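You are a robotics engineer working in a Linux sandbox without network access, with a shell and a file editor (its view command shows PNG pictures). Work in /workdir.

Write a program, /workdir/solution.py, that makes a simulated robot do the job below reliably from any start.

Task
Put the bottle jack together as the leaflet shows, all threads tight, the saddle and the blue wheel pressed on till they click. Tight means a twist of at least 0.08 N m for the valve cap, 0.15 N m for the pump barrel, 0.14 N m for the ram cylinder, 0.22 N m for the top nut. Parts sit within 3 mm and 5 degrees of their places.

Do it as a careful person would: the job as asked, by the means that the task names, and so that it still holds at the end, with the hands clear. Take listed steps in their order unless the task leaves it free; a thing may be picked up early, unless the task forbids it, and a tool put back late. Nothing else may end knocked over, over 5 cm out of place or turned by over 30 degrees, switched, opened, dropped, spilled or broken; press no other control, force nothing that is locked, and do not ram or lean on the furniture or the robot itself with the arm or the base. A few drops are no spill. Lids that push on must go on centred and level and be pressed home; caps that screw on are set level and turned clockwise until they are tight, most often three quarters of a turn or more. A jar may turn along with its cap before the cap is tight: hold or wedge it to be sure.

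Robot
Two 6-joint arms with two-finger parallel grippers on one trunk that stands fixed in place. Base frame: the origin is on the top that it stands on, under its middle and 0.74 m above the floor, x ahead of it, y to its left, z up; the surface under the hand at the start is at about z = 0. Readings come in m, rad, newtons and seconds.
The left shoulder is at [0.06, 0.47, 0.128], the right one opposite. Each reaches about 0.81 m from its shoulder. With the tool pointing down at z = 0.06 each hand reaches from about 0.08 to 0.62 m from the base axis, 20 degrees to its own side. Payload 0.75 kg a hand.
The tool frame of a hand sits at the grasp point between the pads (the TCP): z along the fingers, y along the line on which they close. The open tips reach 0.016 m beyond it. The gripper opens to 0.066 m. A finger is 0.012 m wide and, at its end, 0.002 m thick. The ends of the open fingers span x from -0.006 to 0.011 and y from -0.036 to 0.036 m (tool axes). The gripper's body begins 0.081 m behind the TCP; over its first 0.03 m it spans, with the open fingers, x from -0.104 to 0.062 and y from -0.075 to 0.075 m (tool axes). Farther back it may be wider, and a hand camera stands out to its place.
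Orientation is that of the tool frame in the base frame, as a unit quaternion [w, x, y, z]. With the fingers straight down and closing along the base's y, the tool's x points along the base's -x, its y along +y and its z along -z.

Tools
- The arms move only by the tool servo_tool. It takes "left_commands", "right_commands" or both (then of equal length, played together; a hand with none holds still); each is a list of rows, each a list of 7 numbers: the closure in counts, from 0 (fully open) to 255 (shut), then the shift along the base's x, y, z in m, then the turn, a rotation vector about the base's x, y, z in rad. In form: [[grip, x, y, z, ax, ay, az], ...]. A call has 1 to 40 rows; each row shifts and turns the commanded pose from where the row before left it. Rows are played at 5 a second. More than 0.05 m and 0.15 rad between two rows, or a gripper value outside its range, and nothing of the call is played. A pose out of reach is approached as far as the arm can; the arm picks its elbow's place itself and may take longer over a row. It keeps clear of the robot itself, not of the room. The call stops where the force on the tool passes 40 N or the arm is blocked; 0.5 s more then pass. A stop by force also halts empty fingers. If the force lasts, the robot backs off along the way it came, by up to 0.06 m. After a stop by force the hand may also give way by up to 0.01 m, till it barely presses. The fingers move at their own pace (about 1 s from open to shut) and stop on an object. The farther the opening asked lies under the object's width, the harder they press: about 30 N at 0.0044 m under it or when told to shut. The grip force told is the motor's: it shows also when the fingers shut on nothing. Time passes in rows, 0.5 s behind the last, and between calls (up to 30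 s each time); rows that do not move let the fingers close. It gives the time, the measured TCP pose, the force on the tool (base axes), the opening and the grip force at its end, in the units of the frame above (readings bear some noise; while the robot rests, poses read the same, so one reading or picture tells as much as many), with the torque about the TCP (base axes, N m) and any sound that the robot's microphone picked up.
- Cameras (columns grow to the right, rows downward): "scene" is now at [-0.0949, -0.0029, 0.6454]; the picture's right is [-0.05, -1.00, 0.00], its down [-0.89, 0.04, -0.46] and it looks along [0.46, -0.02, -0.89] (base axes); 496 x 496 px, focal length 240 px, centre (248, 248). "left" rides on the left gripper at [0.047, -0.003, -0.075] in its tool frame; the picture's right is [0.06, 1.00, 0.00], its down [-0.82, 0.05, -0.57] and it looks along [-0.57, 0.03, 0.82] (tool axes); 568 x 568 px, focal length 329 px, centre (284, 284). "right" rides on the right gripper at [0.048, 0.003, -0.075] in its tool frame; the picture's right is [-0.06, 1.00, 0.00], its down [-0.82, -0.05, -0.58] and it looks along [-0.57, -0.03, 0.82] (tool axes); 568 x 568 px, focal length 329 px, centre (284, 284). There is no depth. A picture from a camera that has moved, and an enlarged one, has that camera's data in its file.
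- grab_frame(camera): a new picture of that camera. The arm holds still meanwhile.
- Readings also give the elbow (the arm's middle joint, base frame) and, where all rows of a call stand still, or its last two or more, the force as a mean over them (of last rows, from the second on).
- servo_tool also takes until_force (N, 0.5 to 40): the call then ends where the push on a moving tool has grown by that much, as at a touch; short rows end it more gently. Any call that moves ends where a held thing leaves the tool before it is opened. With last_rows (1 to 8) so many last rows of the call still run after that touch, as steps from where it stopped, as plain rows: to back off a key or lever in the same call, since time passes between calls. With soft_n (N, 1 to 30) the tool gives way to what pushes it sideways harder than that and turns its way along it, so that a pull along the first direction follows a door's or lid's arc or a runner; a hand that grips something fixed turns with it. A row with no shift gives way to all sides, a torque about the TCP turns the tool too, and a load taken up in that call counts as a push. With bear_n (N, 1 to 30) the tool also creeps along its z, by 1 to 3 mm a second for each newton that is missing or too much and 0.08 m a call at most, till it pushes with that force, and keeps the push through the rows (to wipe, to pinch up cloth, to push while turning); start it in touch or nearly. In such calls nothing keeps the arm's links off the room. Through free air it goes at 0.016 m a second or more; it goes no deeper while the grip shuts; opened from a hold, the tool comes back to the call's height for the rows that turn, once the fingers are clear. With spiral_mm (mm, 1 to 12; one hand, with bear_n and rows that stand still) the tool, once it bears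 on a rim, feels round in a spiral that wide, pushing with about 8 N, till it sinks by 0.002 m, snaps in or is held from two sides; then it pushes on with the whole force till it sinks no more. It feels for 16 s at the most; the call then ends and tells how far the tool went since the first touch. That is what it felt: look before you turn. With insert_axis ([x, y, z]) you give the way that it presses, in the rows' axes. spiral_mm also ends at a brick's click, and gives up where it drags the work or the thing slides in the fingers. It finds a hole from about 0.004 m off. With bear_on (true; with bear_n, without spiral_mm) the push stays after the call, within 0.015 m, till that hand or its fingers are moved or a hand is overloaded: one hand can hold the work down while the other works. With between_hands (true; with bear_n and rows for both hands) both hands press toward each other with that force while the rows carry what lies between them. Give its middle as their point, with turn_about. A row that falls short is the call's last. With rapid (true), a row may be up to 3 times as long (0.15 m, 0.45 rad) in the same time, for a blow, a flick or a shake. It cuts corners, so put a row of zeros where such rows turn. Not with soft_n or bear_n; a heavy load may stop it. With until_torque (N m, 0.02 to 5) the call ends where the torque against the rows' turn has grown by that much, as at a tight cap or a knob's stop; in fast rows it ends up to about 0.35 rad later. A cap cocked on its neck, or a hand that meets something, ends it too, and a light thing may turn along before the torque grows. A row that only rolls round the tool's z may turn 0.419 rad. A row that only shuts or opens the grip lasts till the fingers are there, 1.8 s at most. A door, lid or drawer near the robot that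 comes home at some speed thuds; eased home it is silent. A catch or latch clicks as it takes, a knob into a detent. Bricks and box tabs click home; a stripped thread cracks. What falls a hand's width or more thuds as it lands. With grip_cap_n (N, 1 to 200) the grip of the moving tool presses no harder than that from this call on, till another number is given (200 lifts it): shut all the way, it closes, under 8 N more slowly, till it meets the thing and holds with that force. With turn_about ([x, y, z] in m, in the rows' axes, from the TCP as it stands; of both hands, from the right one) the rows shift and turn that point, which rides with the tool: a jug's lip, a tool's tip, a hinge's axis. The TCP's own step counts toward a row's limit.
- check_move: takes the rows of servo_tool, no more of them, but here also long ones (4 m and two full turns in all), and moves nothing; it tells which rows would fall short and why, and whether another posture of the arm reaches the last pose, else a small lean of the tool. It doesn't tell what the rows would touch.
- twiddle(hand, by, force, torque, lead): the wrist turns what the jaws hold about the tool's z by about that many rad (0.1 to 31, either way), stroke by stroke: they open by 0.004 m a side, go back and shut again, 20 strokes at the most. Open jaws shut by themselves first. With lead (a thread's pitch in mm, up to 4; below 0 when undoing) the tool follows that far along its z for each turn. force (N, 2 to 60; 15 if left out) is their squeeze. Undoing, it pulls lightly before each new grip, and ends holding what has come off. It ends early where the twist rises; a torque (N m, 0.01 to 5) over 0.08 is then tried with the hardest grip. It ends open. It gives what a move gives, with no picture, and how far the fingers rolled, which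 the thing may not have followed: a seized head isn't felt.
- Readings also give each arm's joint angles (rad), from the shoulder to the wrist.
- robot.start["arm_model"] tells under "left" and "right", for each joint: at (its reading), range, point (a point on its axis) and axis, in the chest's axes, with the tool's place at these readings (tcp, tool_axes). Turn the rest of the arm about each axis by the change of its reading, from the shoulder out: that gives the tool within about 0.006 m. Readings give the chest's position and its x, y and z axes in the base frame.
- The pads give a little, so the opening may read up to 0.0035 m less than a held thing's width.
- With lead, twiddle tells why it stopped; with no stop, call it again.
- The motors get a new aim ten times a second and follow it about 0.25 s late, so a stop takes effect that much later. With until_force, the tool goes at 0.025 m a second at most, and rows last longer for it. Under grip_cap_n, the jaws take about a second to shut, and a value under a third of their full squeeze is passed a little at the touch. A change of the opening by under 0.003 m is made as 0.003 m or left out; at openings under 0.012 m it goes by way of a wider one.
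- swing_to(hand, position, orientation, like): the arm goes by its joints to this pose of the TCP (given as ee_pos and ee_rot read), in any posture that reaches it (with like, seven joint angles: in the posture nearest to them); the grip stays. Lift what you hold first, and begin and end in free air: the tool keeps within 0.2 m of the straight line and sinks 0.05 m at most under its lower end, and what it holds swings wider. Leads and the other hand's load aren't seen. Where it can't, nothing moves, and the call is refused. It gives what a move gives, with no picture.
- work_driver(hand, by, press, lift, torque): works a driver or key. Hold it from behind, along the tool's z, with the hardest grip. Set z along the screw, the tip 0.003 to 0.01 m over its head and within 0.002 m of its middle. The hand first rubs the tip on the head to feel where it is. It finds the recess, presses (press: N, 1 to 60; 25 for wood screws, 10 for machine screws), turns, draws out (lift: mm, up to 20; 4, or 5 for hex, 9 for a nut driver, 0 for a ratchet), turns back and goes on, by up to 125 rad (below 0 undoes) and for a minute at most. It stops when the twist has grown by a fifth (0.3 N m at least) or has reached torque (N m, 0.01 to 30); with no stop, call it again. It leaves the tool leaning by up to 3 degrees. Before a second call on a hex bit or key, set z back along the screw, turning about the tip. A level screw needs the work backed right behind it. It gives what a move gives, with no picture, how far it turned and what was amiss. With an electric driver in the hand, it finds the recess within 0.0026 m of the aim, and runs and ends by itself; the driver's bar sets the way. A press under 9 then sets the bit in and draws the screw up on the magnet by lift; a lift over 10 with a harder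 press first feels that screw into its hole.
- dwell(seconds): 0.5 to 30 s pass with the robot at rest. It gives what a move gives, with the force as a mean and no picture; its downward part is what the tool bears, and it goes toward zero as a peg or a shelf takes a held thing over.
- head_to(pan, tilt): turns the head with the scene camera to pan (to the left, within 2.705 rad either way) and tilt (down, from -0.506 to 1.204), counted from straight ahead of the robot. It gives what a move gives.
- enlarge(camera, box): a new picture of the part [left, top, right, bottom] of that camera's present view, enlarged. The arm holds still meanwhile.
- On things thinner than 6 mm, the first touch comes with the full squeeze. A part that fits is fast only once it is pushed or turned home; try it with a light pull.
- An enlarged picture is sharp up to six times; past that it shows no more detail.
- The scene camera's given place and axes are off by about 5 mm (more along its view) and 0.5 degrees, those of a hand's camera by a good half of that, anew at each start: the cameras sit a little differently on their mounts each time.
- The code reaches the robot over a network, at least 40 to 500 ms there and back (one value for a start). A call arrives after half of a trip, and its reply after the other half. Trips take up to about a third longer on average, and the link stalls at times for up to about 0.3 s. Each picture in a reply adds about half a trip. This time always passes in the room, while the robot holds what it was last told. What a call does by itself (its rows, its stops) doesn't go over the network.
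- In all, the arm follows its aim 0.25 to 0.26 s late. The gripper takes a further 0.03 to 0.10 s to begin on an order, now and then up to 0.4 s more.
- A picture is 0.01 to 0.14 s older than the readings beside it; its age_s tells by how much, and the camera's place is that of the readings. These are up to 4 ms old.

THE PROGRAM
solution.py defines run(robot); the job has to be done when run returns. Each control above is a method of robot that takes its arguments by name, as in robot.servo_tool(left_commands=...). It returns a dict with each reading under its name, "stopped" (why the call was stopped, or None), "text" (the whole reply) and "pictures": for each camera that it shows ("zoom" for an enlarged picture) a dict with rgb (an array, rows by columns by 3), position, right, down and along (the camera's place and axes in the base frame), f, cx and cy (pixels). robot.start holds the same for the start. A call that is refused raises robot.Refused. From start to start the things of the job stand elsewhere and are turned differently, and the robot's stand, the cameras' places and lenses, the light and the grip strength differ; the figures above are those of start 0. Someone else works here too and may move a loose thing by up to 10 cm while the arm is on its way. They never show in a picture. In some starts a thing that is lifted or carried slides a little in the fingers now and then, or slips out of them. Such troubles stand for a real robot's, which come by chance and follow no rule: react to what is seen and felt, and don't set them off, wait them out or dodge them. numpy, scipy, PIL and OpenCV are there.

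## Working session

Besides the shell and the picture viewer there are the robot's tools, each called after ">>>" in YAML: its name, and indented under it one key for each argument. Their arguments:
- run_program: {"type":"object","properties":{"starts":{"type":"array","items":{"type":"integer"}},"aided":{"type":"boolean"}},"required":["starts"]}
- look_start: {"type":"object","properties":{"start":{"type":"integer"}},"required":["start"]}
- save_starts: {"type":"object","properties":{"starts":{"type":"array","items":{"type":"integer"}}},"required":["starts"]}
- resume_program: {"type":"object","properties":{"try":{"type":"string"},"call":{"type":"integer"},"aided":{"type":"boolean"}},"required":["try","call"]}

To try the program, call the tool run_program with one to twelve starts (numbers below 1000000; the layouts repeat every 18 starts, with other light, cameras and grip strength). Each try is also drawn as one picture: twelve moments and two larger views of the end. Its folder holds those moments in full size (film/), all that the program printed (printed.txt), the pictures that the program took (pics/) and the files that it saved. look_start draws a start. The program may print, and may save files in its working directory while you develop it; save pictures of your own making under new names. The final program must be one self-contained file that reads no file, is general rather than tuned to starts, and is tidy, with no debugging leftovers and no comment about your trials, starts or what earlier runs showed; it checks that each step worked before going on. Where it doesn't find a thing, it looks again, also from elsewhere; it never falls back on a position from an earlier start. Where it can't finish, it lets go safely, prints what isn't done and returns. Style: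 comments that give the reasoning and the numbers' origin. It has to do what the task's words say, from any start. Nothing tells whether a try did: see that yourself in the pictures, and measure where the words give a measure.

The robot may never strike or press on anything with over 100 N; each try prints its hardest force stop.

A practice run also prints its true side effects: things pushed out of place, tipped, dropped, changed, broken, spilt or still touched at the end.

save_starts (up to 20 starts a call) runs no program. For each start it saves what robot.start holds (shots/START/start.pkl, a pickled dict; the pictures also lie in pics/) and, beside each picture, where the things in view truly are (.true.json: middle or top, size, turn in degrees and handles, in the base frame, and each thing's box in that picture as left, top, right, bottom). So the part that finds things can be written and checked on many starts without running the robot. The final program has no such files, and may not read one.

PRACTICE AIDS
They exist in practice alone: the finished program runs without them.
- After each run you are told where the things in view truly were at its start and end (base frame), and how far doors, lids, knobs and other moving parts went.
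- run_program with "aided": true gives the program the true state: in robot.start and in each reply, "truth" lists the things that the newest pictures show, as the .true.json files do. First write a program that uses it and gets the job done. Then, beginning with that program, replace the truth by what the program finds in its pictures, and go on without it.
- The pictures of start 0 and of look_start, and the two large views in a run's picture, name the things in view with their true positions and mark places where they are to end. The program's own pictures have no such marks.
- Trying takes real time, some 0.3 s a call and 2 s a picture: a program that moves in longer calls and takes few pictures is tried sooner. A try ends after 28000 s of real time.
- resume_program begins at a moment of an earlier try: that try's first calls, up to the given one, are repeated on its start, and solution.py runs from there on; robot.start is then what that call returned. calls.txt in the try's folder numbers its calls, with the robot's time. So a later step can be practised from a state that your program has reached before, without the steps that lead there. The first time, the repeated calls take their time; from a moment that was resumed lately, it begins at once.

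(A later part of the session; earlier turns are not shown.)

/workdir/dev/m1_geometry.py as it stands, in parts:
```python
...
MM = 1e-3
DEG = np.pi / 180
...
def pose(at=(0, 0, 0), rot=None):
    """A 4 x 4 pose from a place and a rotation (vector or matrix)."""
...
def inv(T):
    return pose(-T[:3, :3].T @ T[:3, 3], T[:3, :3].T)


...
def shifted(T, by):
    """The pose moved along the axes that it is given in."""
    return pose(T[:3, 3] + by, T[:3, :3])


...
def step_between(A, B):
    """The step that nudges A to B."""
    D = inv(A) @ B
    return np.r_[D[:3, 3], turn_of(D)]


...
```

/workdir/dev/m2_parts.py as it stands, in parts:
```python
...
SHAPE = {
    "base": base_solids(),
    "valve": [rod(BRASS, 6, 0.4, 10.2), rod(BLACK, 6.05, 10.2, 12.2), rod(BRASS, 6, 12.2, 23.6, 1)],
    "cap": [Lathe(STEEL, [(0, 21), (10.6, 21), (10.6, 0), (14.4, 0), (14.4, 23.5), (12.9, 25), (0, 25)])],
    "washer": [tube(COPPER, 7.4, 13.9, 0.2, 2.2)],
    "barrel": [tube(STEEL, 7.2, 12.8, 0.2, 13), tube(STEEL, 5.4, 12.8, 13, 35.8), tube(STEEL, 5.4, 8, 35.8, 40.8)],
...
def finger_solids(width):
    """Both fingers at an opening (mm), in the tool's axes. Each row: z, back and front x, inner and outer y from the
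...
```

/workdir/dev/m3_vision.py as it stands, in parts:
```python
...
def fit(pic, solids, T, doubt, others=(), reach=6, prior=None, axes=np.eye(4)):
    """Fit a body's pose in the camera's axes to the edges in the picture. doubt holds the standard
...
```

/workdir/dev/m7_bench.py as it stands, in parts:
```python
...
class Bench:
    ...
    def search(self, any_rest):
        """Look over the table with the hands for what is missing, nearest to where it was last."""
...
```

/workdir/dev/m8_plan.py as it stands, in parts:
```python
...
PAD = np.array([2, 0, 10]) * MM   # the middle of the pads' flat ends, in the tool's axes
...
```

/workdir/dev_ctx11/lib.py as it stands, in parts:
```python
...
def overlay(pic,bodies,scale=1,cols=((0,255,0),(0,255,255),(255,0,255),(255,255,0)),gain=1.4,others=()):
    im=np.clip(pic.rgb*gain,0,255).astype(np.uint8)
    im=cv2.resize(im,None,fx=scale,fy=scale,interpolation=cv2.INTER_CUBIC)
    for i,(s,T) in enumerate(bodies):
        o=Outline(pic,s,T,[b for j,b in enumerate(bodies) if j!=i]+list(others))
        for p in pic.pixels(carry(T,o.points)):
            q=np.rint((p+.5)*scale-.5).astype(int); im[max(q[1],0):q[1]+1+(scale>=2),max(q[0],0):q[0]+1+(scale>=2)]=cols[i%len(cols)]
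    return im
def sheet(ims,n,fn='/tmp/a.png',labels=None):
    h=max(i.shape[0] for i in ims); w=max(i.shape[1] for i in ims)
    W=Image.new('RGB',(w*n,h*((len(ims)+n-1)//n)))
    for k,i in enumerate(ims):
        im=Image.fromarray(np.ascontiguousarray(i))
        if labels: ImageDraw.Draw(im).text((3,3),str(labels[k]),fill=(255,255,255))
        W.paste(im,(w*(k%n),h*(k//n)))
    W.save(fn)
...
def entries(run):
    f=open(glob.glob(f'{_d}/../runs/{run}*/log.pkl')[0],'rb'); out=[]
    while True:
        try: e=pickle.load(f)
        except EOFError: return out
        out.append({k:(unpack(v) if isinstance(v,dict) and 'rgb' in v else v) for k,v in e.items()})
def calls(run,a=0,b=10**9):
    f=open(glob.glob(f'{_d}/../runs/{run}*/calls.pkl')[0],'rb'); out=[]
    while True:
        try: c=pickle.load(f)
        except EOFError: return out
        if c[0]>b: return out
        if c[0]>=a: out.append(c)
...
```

```bash
cd /workdir/dev; export OMP_NUM_THREADS=1; cat > /tmp/t.py <<'E'
from lib import *
import re
rows=[];ims=[];labs=[]
for st in (91,93,94,95,97,98,100,101,103,106):
    es=entries('049_start%d'%st)
    last=None
    for e in es:
        if e['text'].startswith('load seal'): last=e
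        if e['text'].startswith('TRIAL'):
            m=re.search(r'TRIAL (\(.*\)) w (\S+) (\S+) F (\S+) held z (\S+) tilt (\S+) after z (\S+)',e['text'])
            def share(pic,held,mount,width,slide=1.0,sw=1):
                prior=inv(mount)@held; fingers=[(finger_solids(round(width/MM)),inv(mount))]
                T=prior; pads=inv(held)@pose(PAD)
                for reach in (6,4):
                    T,s,_=fit(pic,SHAPE['seal'],T,[slide*MM,slide*MM,slide*MM,sw*DEG,sw*DEG,sw*DEG],fingers,reach,prior,pads)
                return s
            tw=[]
            side=np.sign(e['hold'][3])
            for a in (0,8,16,24,32,40):
                h=pose(PAD)@pose(rot=X*side*a*DEG)@pose(-PAD)@last['held']
                tw.append(share(last['pic'],h,last['mount'],last['width'],1.5,2))
            c=share(e['pic'],last['seen'],e['mount'],e['width'],1.5,2)
            rows.append((st,e['call'],m[1],float(m[3]),int(m[6]),int(m[7]),np.array(tw),c,e['width']*1e3))
            if int(m[7])>25 or len(ims)<2:
                ims.append(overlay(last['pic'],[(SHAPE['seal'],inv(e['mount'])@last['seen'])]));ims.append(overlay(e['pic'],[(SHAPE['seal'],inv(e['mount'])@last['seen'])]));labs+=['%d %d before'%(st,e['call']),'after']
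for r in sorted(rows,key=lambda r:r[4]): print(r[0],r[2],'w',r[3],'tilt',r[4],'z',r[5],r[6],'cling %.2f'%r[7],'open %.1f'%r[8])
sheet([cv2.resize(i,(400,400)) for i in ims],4,labels=labs)
E
python3 - < /tmp/t.py
```

```text
97 (30, 2, 4) w 6.2 tilt 1 z 19 [0.35 0.28 0.23 0.25 0.27 0.21] cling 0.24 open 12.2
97 (30, 2, 4) w 6.2 tilt 1 z 19 [0.68 0.39 0.27 0.27 0.24 0.23] cling 0.22 open 12.2
93 (38, 2, 0) w 5.4 tilt 2 z 19 [0.78 0.41 0.27 0.26 0.24 0.23] cling 0.25 open 12.4
93 (30, 3, 0) w 5.4 tilt 2 z 19 [0.77 0.39 0.28 0.22 0.23 0.22] cling 0.24 open 11.6
94 (38, 2, 4) w 5.9 tilt 2 z 19 [0.77 0.44 0.29 0.31 0.25 0.29] cling 0.24 open 13.0
95 (38, 2, 4) w 5.1 tilt 2 z 19 [0.66 0.33 0.22 0.25 0.23 0.25] cling 0.26 open 11.2
97 (38, 2, 0) w 4.3 tilt 2 z 19 [0.48 0.36 0.33 0.29 0.32 0.28] cling 0.29 open 10.3
100 (38, 2, 0) w 5.9 tilt 2 z 19 [0.71 0.37 0.3  0.29 0.28 0.28] cling 0.34 open 12.9
101 (38, 2, 4) w 5.7 tilt 2 z 19 [0.79 0.29 0.23 0.27 0.27 0.25] cling 0.21 open 11.8
101 (38, 2, 4) w 5.5 tilt 2 z 19 [0.76 0.32 0.24 0.25 0.26 0.23] cling 0.25 open 11.5
106 (30, 3, 0) w 4.6 tilt 2 z 19 [0.75 0.36 0.24 0.25 0.29 0.27] cling 0.26 open 11.5
91 (30, 2, 4) w 5.7 tilt 3 z 19 [0.82 0.32 0.35 0.3  0.26 0.28] cling 0.27 open 11.8
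93 (30, 3, 0) w 5.4 tilt 3 z 19 [0.77 0.36 0.27 0.3  0.26 0.26] cling 0.28 open 12.4
93 (38, 2, 4) w 5.9 tilt 3 z 19 [0.8  0.36 0.24 0.22 0.23 0.24] cling 0.28 open 11.9
94 (30, 2, 4) w 5.6 tilt 3 z 19 [0.56 0.57 0.4  0.22 0.25 0.21] cling 0.29 open 12.4
94 (38, 2, 4) w 5.9 tilt 3 z 19 [0.76 0.35 0.26 0.29 0.31 0.26] cling 0.26 open 11.8
94 (30, 2, 4) w 6.2 tilt 3 z 19 [0.8  0.47 0.21 0.19 0.23 0.21] cling 0.26 open 13.3
95 (30, 3, 0) w 4.4 tilt 3 z 19 [0.82 0.4  0.3  0.37 0.33 0.3 ] cling 0.33 open 10.5
100 (30, 3, 0) w 5.3 tilt 3 z 19 [0.74 0.57 0.33 0.29 0.22 0.28] cling 0.33 open 12.3
101 (38, 2, 0) w 4.5 tilt 3 z 19 [0.73 0.31 0.25 0.26 0.25 0.18] cling 0.26 open 11.5
103 (38, 2, 0) w 5.7 tilt 3 z 19 [0.81 0.39 0.33 0.34 0.3  0.33] cling 0.25 open 11.9
103 (30, 2, 4) w 5.1 tilt 3 z 19 [0.84 0.29 0.29 0.27 0.29 0.3 ] cling 0.26 open 12.2
106 (30, 2, 4) w 5.0 tilt 3 z 37 [0.8  0.34 0.2  0.23 0.26 0.26] cling 0.32 open 10.9
91 (38, 2, 4) w 5.7 tilt 4 z 19 [0.6  0.41 0.36 0.32 0.28 0.35] cling 0.25 open 11.8
93 (38, 2, 4) w 5.7 tilt 4 z 19 [0.59 0.49 0.39 0.31 0.31 0.3 ] cling 0.32 open 12.7
93 (30, 2, 4) w 5.1 tilt 4 z 19 [0.59 0.34 0.3  0.25 0.24 0.23] cling 0.28 open 11.1
93 (30, 2, 4) w 6.2 tilt 4 z 19 [0.54 0.29 0.26 0.27 0.24 0.28] cling 0.27 open 13.2
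94 (30, 2, 4) w 5.9 tilt 4 z 19 [0.59 0.61 0.38 0.25 0.26 0.23] cling 0.25 open 12.1
97 (30, 2, 4) w 5.0 tilt 4 z 19 [0.55 0.34 0.32 0.24 0.25 0.24] cling 0.26 open 11.0
97 (38, 2, 0) w 5.8 tilt 4 z 19 [0.35 0.3  0.21 0.23 0.22 0.21] cling 0.23 open 12.7
98 (38, 2, 0) w 5.4 tilt 4 z 19 [0.77 0.44 0.27 0.29 0.27 0.29] cling 0.28 open 11.4
101 (30, 2, 4) w 5.7 tilt 4 z 19 [0.75 0.5  0.2  0.25 0.25 0.23] cling 0.26 open 11.8
93 (30, 2, 4) w 6.2 tilt 5 z 19 [0.58 0.36 0.33 0.25 0.3  0.23] cling 0.26 open 13.2
93 (38, 2, 4) w 5.7 tilt 5 z 19 [0.56 0.8  0.37 0.25 0.23 0.22] cling 0.25 open 12.7
93 (38, 2, 0) w 5.9 tilt 5 z 19 [0.3  0.24 0.29 0.27 0.3  0.25] cling 0.24 open 11.9
95 (30, 3, 0) w 4.4 tilt 5 z 19 [0.62 0.42 0.41 0.42 0.35 0.32] cling 0.30 open 10.5
95 (30, 2, 4) w 5.1 tilt 5 z 19 [0.59 0.44 0.31 0.3  0.23 0.24] cling 0.28 open 11.2
97 (38, 2, 4) w 5.5 tilt 5 z 19 [0.26 0.26 0.28 0.23 0.24 0.2 ] cling 0.26 open 11.5
100 (30, 2, 4) w 6.2 tilt 5 z 19 [0.51 0.37 0.41 0.33 0.35 0.29] cling 0.30 open 13.2
103 (38, 2, 4) w 5.4 tilt 5 z 19 [0.84 0.41 0.29 0.24 0.27 0.33] cling 0.31 open 11.3
106 (30, 3, 0) w 4.8 tilt 5 z 19 [0.55 0.37 0.28 0.26 0.28 0.24] cling 0.31 open 11.8
93 (30, 3, 0) w 5.7 tilt 6 z 19 [0.53 0.51 0.34 0.24 0.27 0.26] cling 0.28 open 12.7
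94 (30, 3, 0) w 4.7 tilt 6 z 19 [0.58 0.3  0.25 0.17 0.18 0.18] cling 0.21 open 11.5
95 (30, 2, 4) w 5.4 tilt 6 z 19 [0.61 0.28 0.4  0.33 0.29 0.33] cling 0.32 open 11.6
101 (38, 2, 0) w 4.5 tilt 6 z 38 [0.54 0.43 0.37 0.27 0.19 0.28] cling 0.27 open 11.2
103 (30, 2, 4) w 5.9 tilt 6 z 19 [0.59 0.34 0.39 0.3  0.32 0.3 ] cling 0.24 open 13.0
103 (30, 3, 0) w 5.7 tilt 6 z 19 [0.6  0.34 0.37 0.32 0.33 0.27] cling 0.30 open 11.6
106 (38, 2, 4) w 5.0 tilt 6 z 36 [0.52 0.8  0.35 0.27 0.24 0.25] cling 0.33 open 11.1
94 (30, 3, 0) w 5.6 tilt 7 z 19 [0.59 0.8  0.34 0.28 0.27 0.25] cling 0.24 open 11.8
97 (38, 2, 4) w 5.5 tilt 7 z 19 [0.49 0.72 0.36 0.32 0.26 0.25] cling 0.23 open 11.5
100 (30, 3, 0) w 5.0 tilt 7 z 19 [0.49 0.35 0.36 0.28 0.27 0.24] cling 0.32 open 11.2
101 (38, 2, 4) w 5.3 tilt 7 z 19 [0.41 0.38 0.31 0.24 0.26 0.32] cling 0.23 open 12.3
103 (38, 2, 0) w 4.9 tilt 7 z 19 [0.61 0.31 0.4  0.26 0.26 0.27] cling 0.27 open 10.8
91 (30, 3, 0) w 5.3 tilt 8 z 19 [0.38 0.4  0.3  0.29 0.19 0.22] cling 0.26 open 12.2
97 (38, 2, 4) w 5.3 tilt 8 z 19 [0.5  0.47 0.32 0.26 0.26 0.24] cling 0.25 open 12.2
98 (38, 2, 0) w 5.8 tilt 8 z 19 [0.47 0.48 0.4  0.3  0.24 0.27] cling 0.28 open 12.8
100 (38, 2, 4) w 6.2 tilt 8 z 19 [0.45 0.74 0.41 0.33 0.31 0.31] cling 0.30 open 13.2
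91 (38, 2, 4) w 6.1 tilt 9 z 19 [0.38 0.63 0.34 0.27 0.25 0.26] cling 0.31 open 12.2
93 (38, 2, 0) w 4.9 tilt 9 z 19 [0.47 0.5  0.35 0.27 0.27 0.28] cling 0.30 open 10.8
94 (30, 3, 0) w 5.6 tilt 9 z 19 [0.47 0.8  0.34 0.26 0.26 0.26] cling 0.24 open 12.4
97 (38, 2, 0) w 5.3 tilt 9 z 19 [0.48 0.5  0.3  0.28 0.25 0.22] cling 0.25 open 11.0
100 (30, 2, 4) w 5.3 tilt 9 z 19 [0.49 0.74 0.35 0.31 0.31 0.29] cling 0.29 open 12.3
100 (30, 2, 4) w 4.8 tilt 9 z 7 [0.3  0.31 0.3  0.31 0.34 0.29] cling 0.21 open 11.8
106 (38, 2, 4) w 5.7 tilt 9 z 19 [0.34 0.56 0.34 0.26 0.25 0.23] cling 0.34 open 11.5
94 (38, 2, 4) w 5.6 tilt 10 z 19 [0.46 0.79 0.41 0.27 0.22 0.26] cling 0.28 open 12.7
91 (38, 2, 0) w 4.6 tilt 11 z 19 [0.51 0.54 0.37 0.31 0.33 0.27] cling 0.28 open 11.4
100 (38, 2, 0) w 4.5 tilt 11 z 39 [0.37 0.73 0.35 0.36 0.26 0.31] cling 0.32 open 11.5
101 (30, 2, 4) w 5.0 tilt 11 z 19 [0.44 0.63 0.33 0.22 0.21 0.24] cling 0.22 open 12.0
103 (30, 2, 4) w 5.9 tilt 11 z 19 [0.5  0.56 0.4  0.31 0.33 0.34] cling 0.25 open 13.0
94 (38, 2, 0) w 5.9 tilt 12 z 19 [0.52 0.54 0.41 0.33 0.28 0.27] cling 0.25 open 12.7
101 (38, 2, 0) w 5.0 tilt 12 z 19 [0.35 0.58 0.38 0.27 0.25 0.28] cling 0.27 open 12.0
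91 (38, 2, 4) w 5.3 tilt 13 z 19 [0.4  0.44 0.39 0.33 0.27 0.19] cling 0.30 open 12.2
91 (38, 2, 0) w 5.7 tilt 13 z 19 [0.48 0.46 0.32 0.33 0.3  0.33] cling 0.33 open 11.8
95 (38, 2, 0) w 5.4 tilt 13 z 19 [0.42 0.31 0.36 0.31 0.33 0.33] cling 0.31 open 11.6
100 (30, 3, 0) w 5.0 tilt 13 z 19 [0.41 0.4  0.32 0.28 0.25 0.26] cling 0.36 open 10.1
103 (38, 2, 4) w 5.7 tilt 13 z 19 [0.47 0.42 0.42 0.31 0.3  0.31] cling 0.29 open 11.6
103 (38, 2, 0) w 5.7 tilt 14 z 19 [0.36 0.42 0.33 0.38 0.3  0.29] cling 0.30 open 12.7
98 (30, 2, 4) w 5.9 tilt 15 z 19 [0.44 0.39 0.36 0.3  0.26 0.25] cling 0.31 open 13.0
98 (38, 2, 4) w 6.2 tilt 15 z 19 [0.37 0.35 0.39 0.34 0.26 0.29] cling 0.27 open 12.2
98 (38, 2, 4) w 6.1 tilt 16 z 19 [0.38 0.37 0.44 0.39 0.32 0.24] cling 0.28 open 13.1
95 (38, 2, 4) w 5.4 tilt 20 z 19 [0.34 0.43 0.42 0.32 0.29 0.29] cling 0.33 open 12.2
98 (38, 2, 4) w 5.8 tilt 21 z 19 [0.41 0.42 0.56 0.38 0.3  0.24] cling 0.25 open 12.8
97 (30, 3, 0) w 4.3 tilt 22 z 19 [0.32 0.4  0.49 0.3  0.21 0.18] cling 0.26 open 11.5
98 (38, 2, 0) w 4.7 tilt 23 z 19 [0.36 0.37 0.52 0.29 0.26 0.25] cling 0.31 open 10.7
91 (30, 3, 0) w 4.6 tilt 24 z 19 [0.33 0.3  0.32 0.27 0.21 0.21] cling 0.28 open 11.8
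103 (38, 2, 4) w 5.4 tilt 24 z 19 [0.36 0.44 0.43 0.4  0.35 0.26] cling 0.27 open 11.9
98 (30, 3, 0) w 4.6 tilt 25 z 19 [0.37 0.39 0.31 0.31 0.28 0.27] cling 0.28 open 11.6
100 (38, 2, 4) w 3.4 tilt 25 z 19 [0.34 0.32 0.33 0.34 0.34 0.29] cling 0.33 open 9.0
101 (30, 3, 0) w 3.2 tilt 25 z 19 [0.35 0.4  0.43 0.29 0.27 0.22] cling 0.19 open 10.3
91 (30, 2, 4) w 3.4 tilt 26 z 19 [0.38 0.36 0.22 0.25 0.24 0.27] cling 0.27 open 9.1
98 (30, 3, 0) w 4.0 tilt 26 z 19 [0.36 0.39 0.39 0.3  0.27 0.22] cling 0.30 open 11.0
98 (30, 2, 4) w 5.3 tilt 27 z 19 [0.36 0.37 0.39 0.3  0.31 0.22] cling 0.27 open 12.4
103 (30, 3, 0) w 4.3 tilt 27 z 19 [0.41 0.36 0.3  0.47 0.35 0.3 ] cling 0.28 open 11.1
95 (30, 3, 0) w 3.7 tilt 28 z 19 [0.4  0.38 0.39 0.34 0.37 0.3 ] cling 0.29 open 9.2
97 (30, 3, 0) w 5.0 tilt 30 z 19 [0.32 0.29 0.32 0.29 0.28 0.25] cling 0.24 open 11.0
98 (30, 2, 4) w 4.0 tilt 30 z 19 [0.35 0.28 0.3  0.31 0.31 0.35] cling 0.24 open 11.0
101 (30, 2, 4) w 4.0 tilt 30 z 19 [0.29 0.22 0.38 0.37 0.23 0.31] cling 0.21 open 11.0
101 (30, 3, 0) w 4.3 tilt 30 z 19 [0.35 0.33 0.45 0.4  0.27 0.27] cling 0.23 open 11.2
106 (30, 2, 4) w 4.6 tilt 30 z 19 [0.34 0.27 0.35 0.43 0.26 0.29] cling 0.28 open 10.7
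91 (30, 2, 4) w 4.6 tilt 31 z 19 [0.34 0.36 0.26 0.55 0.24 0.2 ] cling 0.29 open 11.4
95 (30, 2, 4) w 4.8 tilt 31 z 19 [0.22 0.28 0.29 0.33 0.27 0.33] cling 0.35 open 11.9
98 (30, 3, 0) w 4.9 tilt 31 z 19 [0.36 0.35 0.3  0.47 0.3  0.27] cling 0.30 open 10.9
97 (30, 3, 0) w 3.1 tilt 32 z 19 [0.32 0.39 0.37 0.5  0.3  0.29] cling 0.28 open 10.1
103 (30, 3, 0) w 3.5 tilt 33 z 19 [0.35 0.31 0.33 0.27 0.31 0.32] cling 0.30 open 10.5
106 (30, 3, 0) w 4.2 tilt 33 z 19 [0.39 0.26 0.36 0.28 0.28 0.28] cling 0.25 open 11.1
94 (38, 2, 0) w 3.4 tilt 36 z 19 [0.26 0.33 0.41 0.32 0.54 0.26] cling 0.25 open 10.2
94 (38, 2, 0) w 3.4 tilt 36 z 19 [0.24 0.32 0.37 0.49 0.34 0.31] cling 0.30 open 8.7
95 (38, 2, 0) w 3.1 tilt 37 z 19 [0.34 0.35 0.29 0.33 0.37 0.34] cling 0.34 open 10.2
106 (38, 2, 0) w 4.2 tilt 38 z 19 [0.3  0.34 0.4  0.4  0.53 0.28] cling 0.32 open 10.3
95 (38, 2, 4) w 4.1 tilt 40 z 19 [0.3  0.38 0.22 0.32 0.38 0.3 ] cling 0.35 open 10.2
95 (38, 2, 0) w 3.1 tilt 41 z 19 [0.35 0.36 0.3  0.42 0.49 0.41] cling 0.34 open 10.2
```

View /tmp/a.png

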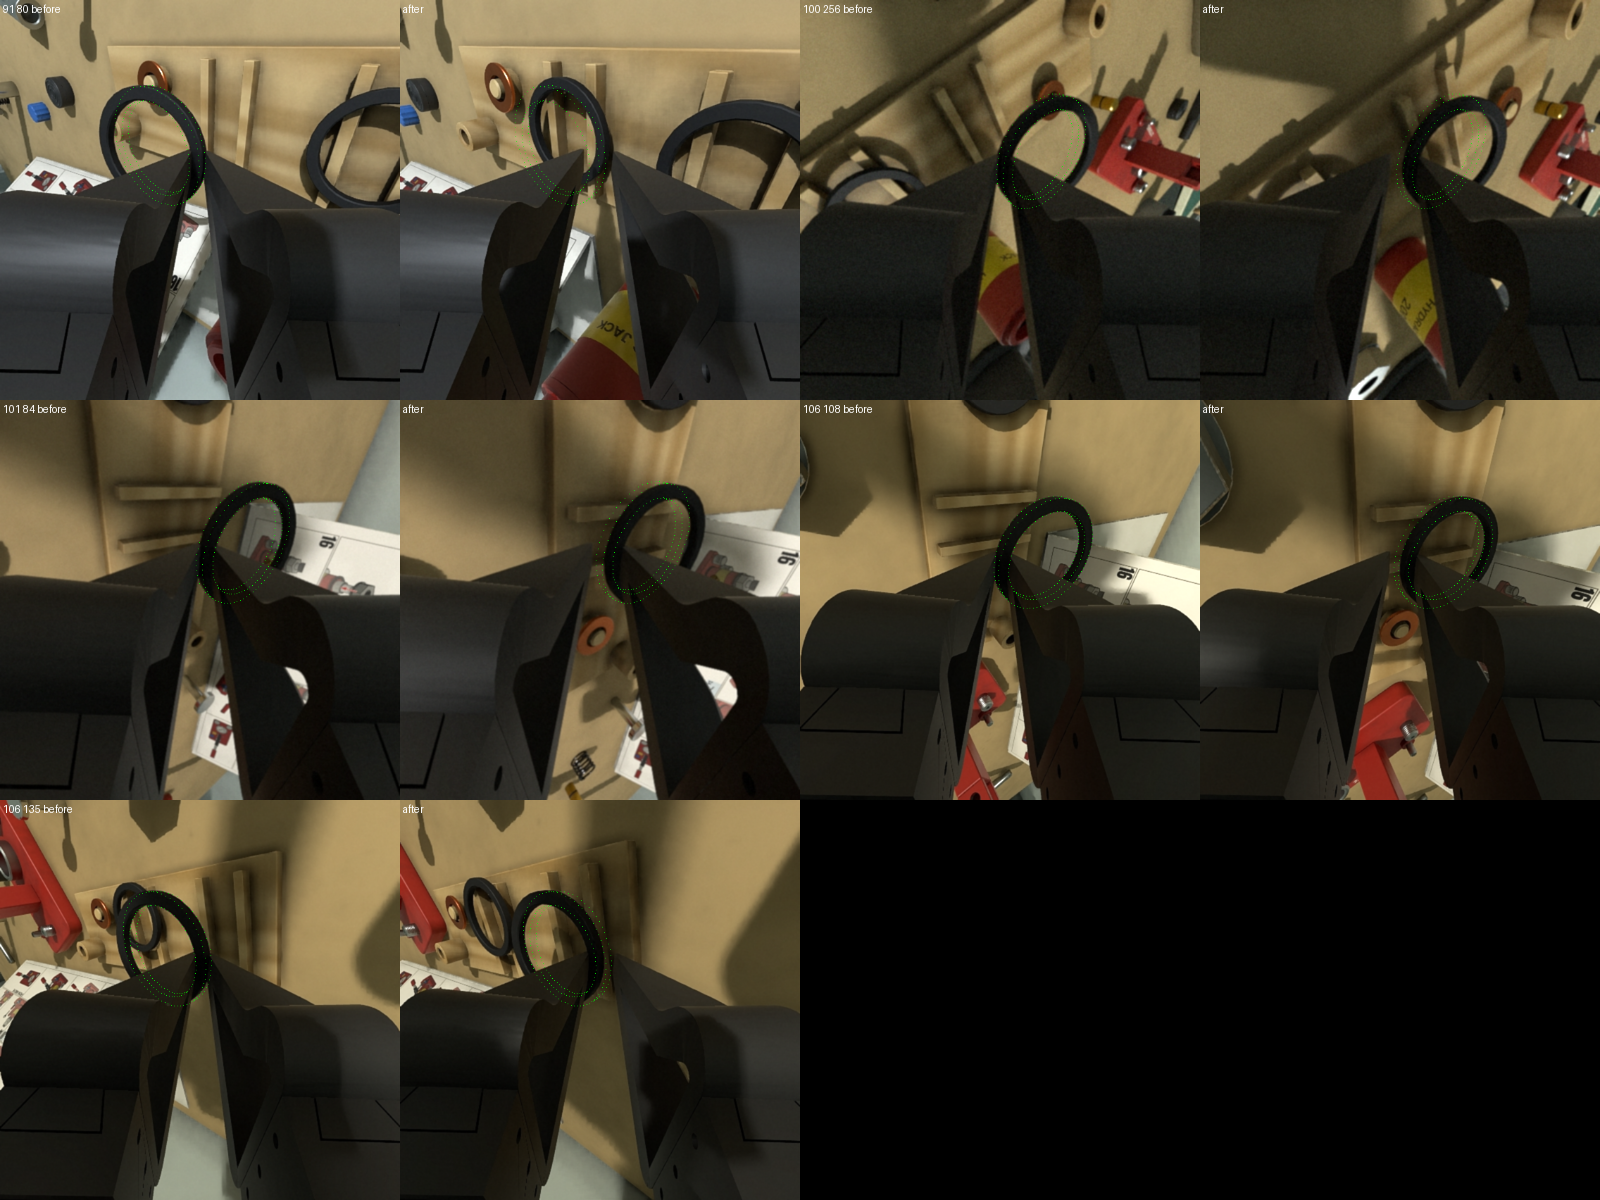

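```bash
cd /workdir/dev; export OMP_NUM_THREADS=1; cat > /tmp/t.py <<'E'
from lib import *
import re
for st,c0 in ((100,256),(101,84),(106,108),(106,135)):
    cs={c[0]:c for c in calls('049_start%d'%st,c0-8,c0+25)}
    print(st,c0,'clocks',[(k,round(c[3]['clock'],1),round(c[3]['left_width']*1e3),round(c[3]['left_ee_pos'][2]*1e3)) for k,c in cs.items() if 'clock' in c[3] and k<c0+14])
    for e in entries('049_start%d'%st):
        if c0<=e['call']<c0+25: print('  ',e['call'],e['text'][:30],[((np.array(t['centre'])*1e3).round().tolist(),t['tilt']) for t in e['truth'] if 'seal' in t['name']])
rows=[]
for st in (91,93,94,95,97,98,100,101,103,106):
    es=entries('049_start%d'%st)
    for e in es:
        if e['text'].startswith('load seal'): last=e
        if e['text'].startswith('TRIAL'):
            m=re.search(r'TRIAL (\(.*\)) w (\S+) (\S+) F (\S+) held z (\S+) tilt (\S+) after z (\S+)',e['text'])
            def share(pic,held,mount,width,doubt,reaches):
                prior=inv(mount)@held; fingers=[(finger_solids(round(width/MM)),inv(mount))]
                T=prior; pads=inv(held)@pose(PAD)
                for reach in reaches:
                    T,s,_=fit(pic,SHAPE['seal'],T,np.array(doubt)*([MM]*3+[DEG]*3),fingers,reach,prior,pads)
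                return s,mount@T
            side=np.sign(e['hold'][3])
            tr=[share(last['pic'],pose(PAD,X*side*a*DEG)@pose(-PAD+Z*dz*MM)@last['held'],last['mount'],last['width'],[1.5,.7,2,4,5,4],(12,7,4)) for a in (0,8,16,24,32,40) for dz in (0,)]
            s,seen=max(tr,key=lambda t:t[0])
            tool=last['pic'].T@inv(last['mount'])
            tilt=np.arccos((tool@seen)[2,2])/DEG
            inward=np.sign(seen[1,3])
            c=share(e['pic'],shifted(seen,Y*inward*(e['width']-last['width'])/2),e['mount'],e['width'],[1,1,1,3,3,3],(8,4))
            rows.append((st,e['call'],m[1],float(m[3]),int(m[6]),int(m[7]),s,tilt,c[0],step_between(last['held'],seen)[:3]*1e3))
for r in sorted(rows,key=lambda r:r[4]): print(r[0],r[2],'w',r[3],'tilt',r[4],'z',r[5],'share %.2f tilt %.0f cling %.2f'%r[6:9],r[9].round(1))
E
python3 - < /tmp/t.py > /tmp/o.txt; head -24 /tmp/o.txt | cut -c1-330; grep share /tmp/o.txt | awk '{printf "%s/%s s%s c%s%s | ", $8,$14,$12,$16,($10>25?"*":"")} END{print ""}'
```

```text
100 256 clocks [(248, 417.8, 4, 36), (249, 418.6, 4, 36), (250, 419.5, 4, 36), (251, 420.4, 4, 36), (252, 421.8, 12, 36), (253, 422.7, 12, 38), (254, 423.6, 12, 45), (255, 424.7, 12, 45), (257, 425.8, 12, 49), (258, 426.7, 12, 56), (259, 428.4, 12, 79), (260, 435.1, 21, 93), (261, 436.2, 21, 93), (263, 438.4, 21, 68), (264, 439.
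   256 TRIAL (38, 2, 0) w 4.5 4.5 F 2 [([470.0, 356.0, 19.0], 0), ([477.0, 288.0, 39.0], 12)]
   262 refind seal 0.908 [ 0.77 -2.83 [([470.0, 356.0, 19.0], 0), ([507.0, 433.0, 55.0], 55)]
   278 load seal False 5.000 (np.floa [([469.0, 358.0, 74.0], 13), ([494.0, 398.0, 61.0], 34)]
101 84 clocks [(76, 176.9, 4, 45), (77, 177.9, 4, 35), (78, 178.8, 4, 35), (79, 179.8, 4, 34), (80, 180.9, 11, 34), (81, 181.9, 11, 37), (82, 182.8, 11, 46), (83, 184.0, 11, 46), (85, 185.3, 11, 50), (86, 186.3, 11, 55), (87, 188.0, 11, 82), (88, 192.8, 21, 83), (89, 194.0, 21, 83), (91, 196.3, 21, 45), (92, 197.3, 21, 44), (93,
   84 TRIAL (38, 2, 0) w 4.5 4.5 F 3 [([461.0, 310.0, 19.0], 0), ([456.0, 232.0, 38.0], 6)]
   90 refind seal 0.943 [-2.15  3.66 [([461.0, 310.0, 19.0], 0), ([429.0, 237.0, 16.0], 14)]
   108 load seal False 5.700 (np.floa [([461.0, 310.0, 69.0], 2), ([429.0, 237.0, 16.0], 14)]
106 108 clocks [(101, 206.9, 5, 43), (102, 207.8, 5, 34), (103, 208.7, 5, 33), (104, 209.8, 11, 33), (105, 210.7, 11, 36), (106, 211.6, 11, 46), (107, 212.7, 11, 46), (109, 213.9, 11, 49), (110, 214.8, 11, 56), (111, 216.5, 11, 88), (112, 220.8, 21, 97), (113, 221.9, 21, 97), (115, 224.1, 21, 58), (116, 225.0, 21, 55), (117, 226
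   108 TRIAL (30, 2, 4) w 4.8 5.0 F 6 [([467.0, 308.0, 19.0], 0), ([466.0, 224.0, 37.0], 0)]
   114 refind seal 0.952 [-2.36  1.37 [([467.0, 308.0, 19.0], 0), ([458.0, 224.0, 19.0], 0)]
   125 load seal False 5.000 (np.floa [([465.0, 307.0, 71.0], 6), ([458.0, 224.0, 19.0], 0)]
106 135 clocks [(127, 246.3, 5, 36), (128, 247.2, 5, 36), (129, 248.1, 5, 36), (130, 249.0, 5, 36), (131, 250.1, 11, 36), (132, 251.0, 11, 40), (133, 251.9, 11, 46), (134, 252.9, 11, 47), (136, 254.1, 11, 50), (137, 255.0, 11, 56), (138, 256.7, 11, 81), (139, 260.6, 21, 119), (140, 261.8, 21, 120), (142, 264.6, 21, 90), (143, 26
   135 TRIAL (38, 2, 4) w 5.0 5.0 F 7 [([472.0, 313.0, 36.0], 5), ([458.0, 224.0, 19.0], 0)]
   141 refind seal 0.923 [-11.5   -2. [([479.0, 338.0, 13.0], 23), ([458.0, 224.0, 19.0], 0)]
   158 load seal False 4.200 (np.floa [([479.0, 338.0, 13.0], 23), ([452.0, 223.0, 84.0], 38)]
97 (30, 2, 4) w 6.2 tilt 1 z 19 share 0.73 tilt 1 cling 0.24 [2.7 1.3 0.8]
97 (30, 2, 4) w 6.2 tilt 1 z 19 share 0.69 tilt 1 cling 0.24 [2.3 1.  0.6]
93 (38, 2, 0) w 5.4 tilt 2 z 19 share 0.79 tilt 2 cling 0.28 [-1.1  0.5  0.4]
93 (30, 3, 0) w 5.4 tilt 2 z 19 share 0.77 tilt 2 cling 0.29 [-1.7  1.   0.4]
94 (38, 2, 4) w 5.9 tilt 2 z 19 share 0.77 tilt 2 cling 0.28 [-0.4 -0.6  0.2]
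95 (38, 2, 4) w 5.1 tilt 2 z 19 share 0.82 tilt 1 cling 0.22 [ 2.  -2.  -1.6]
97 (38, 2, 0) w 4.3 tilt 2 z 19 share 0.75 tilt 2 cling 0.23 [ 0.1  2.4 -0.8]
100 (38, 2, 0) w 5.9 tilt 2 z 19 share 0.74 tilt 2 cling 0.32 [-0.3 -1.4 -1.3]
1/1 s0.73 c0.24 | 1/1 s0.69 c0.24 | 2/2 s0.79 c0.28 | 2/2 s0.77 c0.29 | 2/2 s0.77 c0.28 | 2/1 s0.82 c0.22 | 2/2 s0.75 c0.23 | 2/2 s0.74 c0.32 | 2/2 s0.76 c0.23 | 2/3 s0.70 c0.26 | 2/3 s0.77 c0.29 | 3/3 s0.82 c0.25 | 3/3 s0.77 c0.26 | 3/3 s0.80 c0.27 | 3/4 s0.81 c0.25 | 3/3 s0.76 c0.22 | 3/3 s0.80 c0.24 | 3/3 s0.82 c0.32 | 3/3 s0.74 c0.33 | 3/4 s0.72 c0.23 | 3/4 s0.81 c0.32 | 3/3 s0.84 c0.27 | 3/3 s0.81 c0.80* | 4/4 s0.80 c0.27 | 4/2 s0.60 c0.25 | 4/1 s0.61 c0.27 | 4/2 s0.58 c0.25 | 4/10 s0.62 c0.23 | 4/1 s0.55 c0.19 | 4/1 s0.53 c0.27 | 4/4 s0.77 c0.25 | 4/4 s0.76 c0.27 | 5/6 s0.79 c0.25 | 5/6 s0.80 c0.24 | 5/30 s0.30 c0.20 | 5/10 s0.60 c0.31 | 5/5 s0.58 c0.24 | 5/1 s0.54 c0.28 | 5/10 s0.56 c0.33 | 5/5 s0.83 c0.35 | 5/5 s0.80 c0.29 | 6/7 s0.79 c0.21 | 6/2 s0.57 c0.16 | 6/7 s0.81 c0.33 | 6/7 s0.79 c0.77* | 6/7 s0.80 c0.31 | 6/7 s0.77 c0.30 | 6/6 s0.79 c0.84* | 7/8 s0.81 c0.29 | 7/8 s0.71 c0.28 | 7/8 s0.72 c0.31 | 7/7 s0.65 c0.24 | 7/7 s0.83 c0.31 | 8/9 s0.43 c0.26 | 8/9 s0.74 c0.24 | 8/2 s0.48 c0.27 | 8/9 s0.76 c0.33 | 9/4 s0.63 c0.25 | 9/10 s0.79 c0.21 | 9/10 s0.79 c0.25 | 9/10 s0.75 c0.25 | 9/9 s0.72 c0.30 | 9/33 s0.34 c0.21 | 9/7 s0.53 c0.26 | 10/11 s0.81 c0.25 | 11/12 s0.80 c0.26 | 11/10 s0.76 c0.80* | 11/11 s0.55 c0.25 | 11/9 s0.58 c0.25 | 12/12 s0.76 c0.29 | 12/11 s0.57 c0.23 | 13/14 s0.86 c0.24 | 13/13 s0.80 c0.26 | 13/11 s0.51 c0.29 | 13/13 s0.66 c0.30 | 13/13 s0.81 c0.31 | 14/4 s0.52 c0.35 | 15/3 s0.46 c0.28 | 15/6 s0.46 c0.30 | 16/7 s0.46 c0.27 | 20/20 s0.82 c0.29 | 21/16 s0.58 c0.31 | 22/18 s0.51 c0.16 | 23/17 s0.52 c0.33 | 24/19 s0.56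 c0.23 | 24/21 s0.60 c0.28 | 25/19 s0.48 c0.24 | 25/1 s0.41 c0.41 | 25/22 s0.50 c0.27 | 26/22 s0.52 c0.23 | 26/22 s0.52 c0.29 | 27/21 s0.49 c0.23 | 27/27 s0.83 c0.28 | 28/24 s0.50 c0.28 | 30/25 s0.40 c0.25 | 30/10 s0.38 c0.30 | 30/31 s0.72 c0.26 | 30/16 s0.46 c0.24 | 30/25 s0.41 c0.19 | 31/26 s0.55 c0.24 | 31/2 s0.42 c0.32 | 31/23 s0.46 c0.28 | 32/27 s0.49 c0.23 | 33/28 s0.57 c0.27 | 33/30 s0.46 c0.23 | 36/37 s0.80 c0.20 | 36/36 s0.82 c0.19 | 37/32 s0.60 c0.30 | 38/37 s0.81 c0.28 | 40/34 s0.45 c0.23 | 41/33 s0.57 c0.33 | 
```

```bash
cd /workdir/dev; export OMP_NUM_THREADS=1; cat m3_vision.py | sed -n 1,135p; grep -n "seal" m2_parts.py m4_find.py m7_bench.py m6_room.py
```

```text
# ---------------------------------------------------------------- pictures and edges

class Picture:
    """One picture. T is the camera's pose, with x to the right, y down and z along the view."""

    def __init__(self, shot):
        self.raw = shot["rgb"]  # DEV
        self.rgb = cv2.GaussianBlur(shot["rgb"].astype(np.float32), (0, 0), 0.7)
        self.f, self.centre = shot["f"], np.array([shot["cx"], shot["cy"]]) - 0.5
        axes = Rotation.from_matrix(np.c_[shot["right"], shot["down"], shot["along"]])
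        self.T = pose(shot["position"], axes.as_matrix())
        self.size = np.array(self.rgb.shape[1::-1])
        self.hues, self.level = None, 100   # the pixels' classes and the table's brightness, once worked out

    def pixels(self, points):
        """Where points, given in the camera's axes, are in the picture."""
        return points[..., :2] / np.maximum(points[..., 2:], 1e-3) * self.f + self.centre

    def rays(self, pixels):
        flat = (np.asarray(pixels, float) - self.centre) / self.f
        return unit(np.concatenate([flat, np.ones(flat.shape[:-1] + (1,))], axis=-1))

    def inside(self, pixels, margin=3):
        return np.all((pixels > margin) & (pixels < self.size - 1 - margin), axis=-1)

    def colours(self, pixels):
        pixels = pixels.astype(np.float32)
        return cv2.remap(self.rgb, pixels[..., 0], pixels[..., 1], cv2.INTER_LINEAR,
                         borderMode=cv2.BORDER_REPLICATE)


class Outline:
    """The edges of one body that the camera should see, given what hides it."""

    def __init__(self, pic, solids, T, others=()):
        points, tangents = map(np.vstack, zip(*(s.edges(inv(T)[:3, 3]) for s in solids)))
        seen = carry(T, points)
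        at = pic.pixels(seen)
        along = pic.pixels(seen + 0.1 * MM * tangents @ T[:3, :3].T) - at
        # An edge that points at the camera has no direction in the picture.
        keep = np.flatnonzero(pic.inside(at) & (seen[:, 2] > 0.02)
                              & (np.linalg.norm(along, axis=1) > 0.2 * 0.1 * MM * pic.f / seen[:, 2]))
        at, normal = at[keep], unit(along[keep])[:, ::-1] * [1, -1]
        depth = np.linalg.norm(seen[keep], axis=1)
        aside = normal * (0.25 * MM * pic.f / depth)[:, None]
        bodies = [(solids, T), *others]
        (far0, own0, stuff0, n0), (far1, own1, stuff1, n1) = (
            cast(bodies, pic.rays(at + s * aside)) for s in (-1, 1))
        free0, free1 = far0 > depth - 2.5 * MM, far1 > depth - 2.5 * MM
        # Beside the outline of a round wall, the body itself comes well before the edge.
        visible = ((own0 == 0) & (free1 | free0 & (own1 == 0))) | ((own1 == 0) & free0)
        with np.errstate(invalid="ignore"):
            gap = np.abs(far0 - far1) > 3 * MM
        unlike = stuff0 != stuff1
        crease = np.sum(n0 * n1, axis=1) < np.cos(25 * DEG)
        use = visible & (unlike | gap | crease)
        self.index, self.points, self.normal = keep[use], points[keep[use]], normal[use]
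        self.sides = np.c_[stuff0, stuff1][use]
        # Faces of one stuff differ by shading alone, which is less sure than a change of stuff.
        self.weight = np.where(unlike, 1.0, np.where(gap, 0.6, 0.35))[use]


def contrast(pic, outline, at, reach):
    """How much of an edge there is at each step across the outline, within reach pixels.
    Shadows change brightness but hardly the hue, so a change of hue counts more."""
    steps = np.arange(-reach - 1, reach + 2)
    across = at[:, None] + steps[:, None] * outline.normal[:, None]
    along = (outline.normal[:, ::-1] * [1, -1])[:, None]
    rgb = sum(pic.colours(across + k * along) for k in (-1.2, 0, 1.2)) / 3
    change = (rgb[:, 2:] - rgb[:, :-2]) / 2
    mean = cv2.blur(rgb, (7, 1))[:, 1:-1]
    level = np.linalg.norm(mean, axis=2) + 25
    bright = np.sum(change * unit(mean), axis=2)
    hue = change - bright[..., None] * unit(mean)
    strength = np.sqrt(bright ** 2 + 6 * np.sum(hue ** 2, axis=2)) / level
    # Where red paint meets anything else, the redness must change the right way.
    sign = (outline.sides[:, 1] == RED).astype(float) - (outline.sides[:, 0] == RED)
    redder = 4 * (hue[..., 0] - hue[..., 1]) * sign[:, None] / level
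    return np.where(sign[:, None] != 0, np.clip(np.minimum(strength, redder), 0, None), strength)


def nearest_edges(strength, spread):
    """For each row the offset of the best edge, favouring near ones, and how sure it is."""
    reach = strength.shape[1] // 2
    left, mid, right = strength[:, :-2], strength[:, 1:-1], strength[:, 2:]
    steps = np.arange(1 - reach, reach)
    sure = mid / (mid + 0.04)
    merit = np.where((mid > left) & (mid >= right), sure * np.exp(-0.5 * (steps / spread) ** 2), 0)
    k = np.arange(len(mid)), merit.argmax(axis=1)
    fine = 0.5 * (left[k] - right[k]) / np.minimum(left[k] - 2 * mid[k] + right[k], -1e-9)
    return steps[k[1]] + np.clip(fine, -0.5, 0.5), np.where(merit[k] > 0, sure[k], 0) ** 2


def fit(pic, solids, T, doubt, others=(), reach=6, prior=None, axes=np.eye(4)):
    """Fit a body's pose in the camera's axes to the edges in the picture. doubt holds the standard
    deviations of its prior pose along and about axes, a frame given in its own. Gives the pose, the
    share of the outline that lies on edges, and the 6 x 6 information that the picture gave."""
    prior = T if prior is None else prior
    change = step_map(axes)
    stiff = change.T @ np.diag(1 / np.square(doubt)) @ change
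    info, share = np.zeros((6, 6)), 0.0
    for n, spread in enumerate(np.geomspace(max(reach / 2, 1.5), 1.5, 6)):
        if n % 3 == 0:
            outline = Outline(pic, solids, T, others)
            if len(outline.points) < 12:
                return T, 0.0, info
        at = pic.pixels(carry(T, outline.points))
        offset, sure = nearest_edges(contrast(pic, outline, at, int(2 * spread) + 2), spread)
        goal = np.sum(at * outline.normal, axis=1) + offset
        for _ in range(3):
            seen = carry(T, outline.points)
            miss = goal - np.sum(pic.pixels(seen) * outline.normal, axis=1)
            lever = np.c_[outline.normal, -np.sum(outline.normal * seen[:, :2], axis=1) / seen[:, 2]]
            lever = (lever * pic.f / seen[:, 2:]) @ T[:3, :3]
            J = np.c_[lever, np.cross(outline.points, lever)]
            # Neighbouring points err alike, so each counts as if it were unsure by 1.3 pixels and 0.3 mm.
            unsure = 1.3 ** 2 + (0.3 * MM * pic.f / seen[:, 2]) ** 2
            w = outline.weight * sure / (1 + (miss / (0.55 * spread)) ** 2) ** 2 / unsure
            info = (J.T * w) @ J
            T = nudged(T, np.linalg.solve(info + stiff, (J.T * w) @ miss + stiff @ step_between(T, prior)))
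        share = np.sum(outline.weight * np.sqrt(sure) * (np.abs(miss) < 1.3)) / np.sum(outline.weight)
    return T, share, info


def mosaic(shots):
    """One picture from enlarged parts of the same view."""
    cx, cy = max(s["cx"] for s in shots), max(s["cy"] for s in shots)
    corners = [(round(cx - s["cx"]), round(cy - s["cy"])) for s in shots]
    h, w = shots[0]["rgb"].shape[:2]
    rgb = np.zeros((max(y for _, y in corners) + h, max(x for x, _ in corners) + w, 3), np.uint8)
    for (x, y), shot in zip(corners, shots):
        rgb[y:y + h, x:x + w] = shot["rgb"]
    return Picture({**shots[0], "rgb": rgb, "cx": cx, "cy": cy})
m2_parts.py:14:RACK = [("seal", (0, 0, 0)), ("seal", (-80, 0, 0)), ("washer", (58, -17, 0))]
m2_parts.py:62:    "seal": [tube(BLACK, 22, 27.25, 0.5, 4.5)],
m2_parts.py:76:    # The rack, about its inner seal: the board, two rails under each seal, the washer's peg and a socket.
m2_parts.py:110:    "seal": [(standing(16), 0), (standing(), 0)],
m2_parts.py:124:EITHER_WAY = {"spring": 20, "seal": 5, "washer": 2.4, "valve": 24, "cylinder": 115}
m7_bench.py:274:        rings = [thing for thing in self.loose if thing.kind in ("seal", "washer") and thing.T[2, 3] > 0.01]
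```

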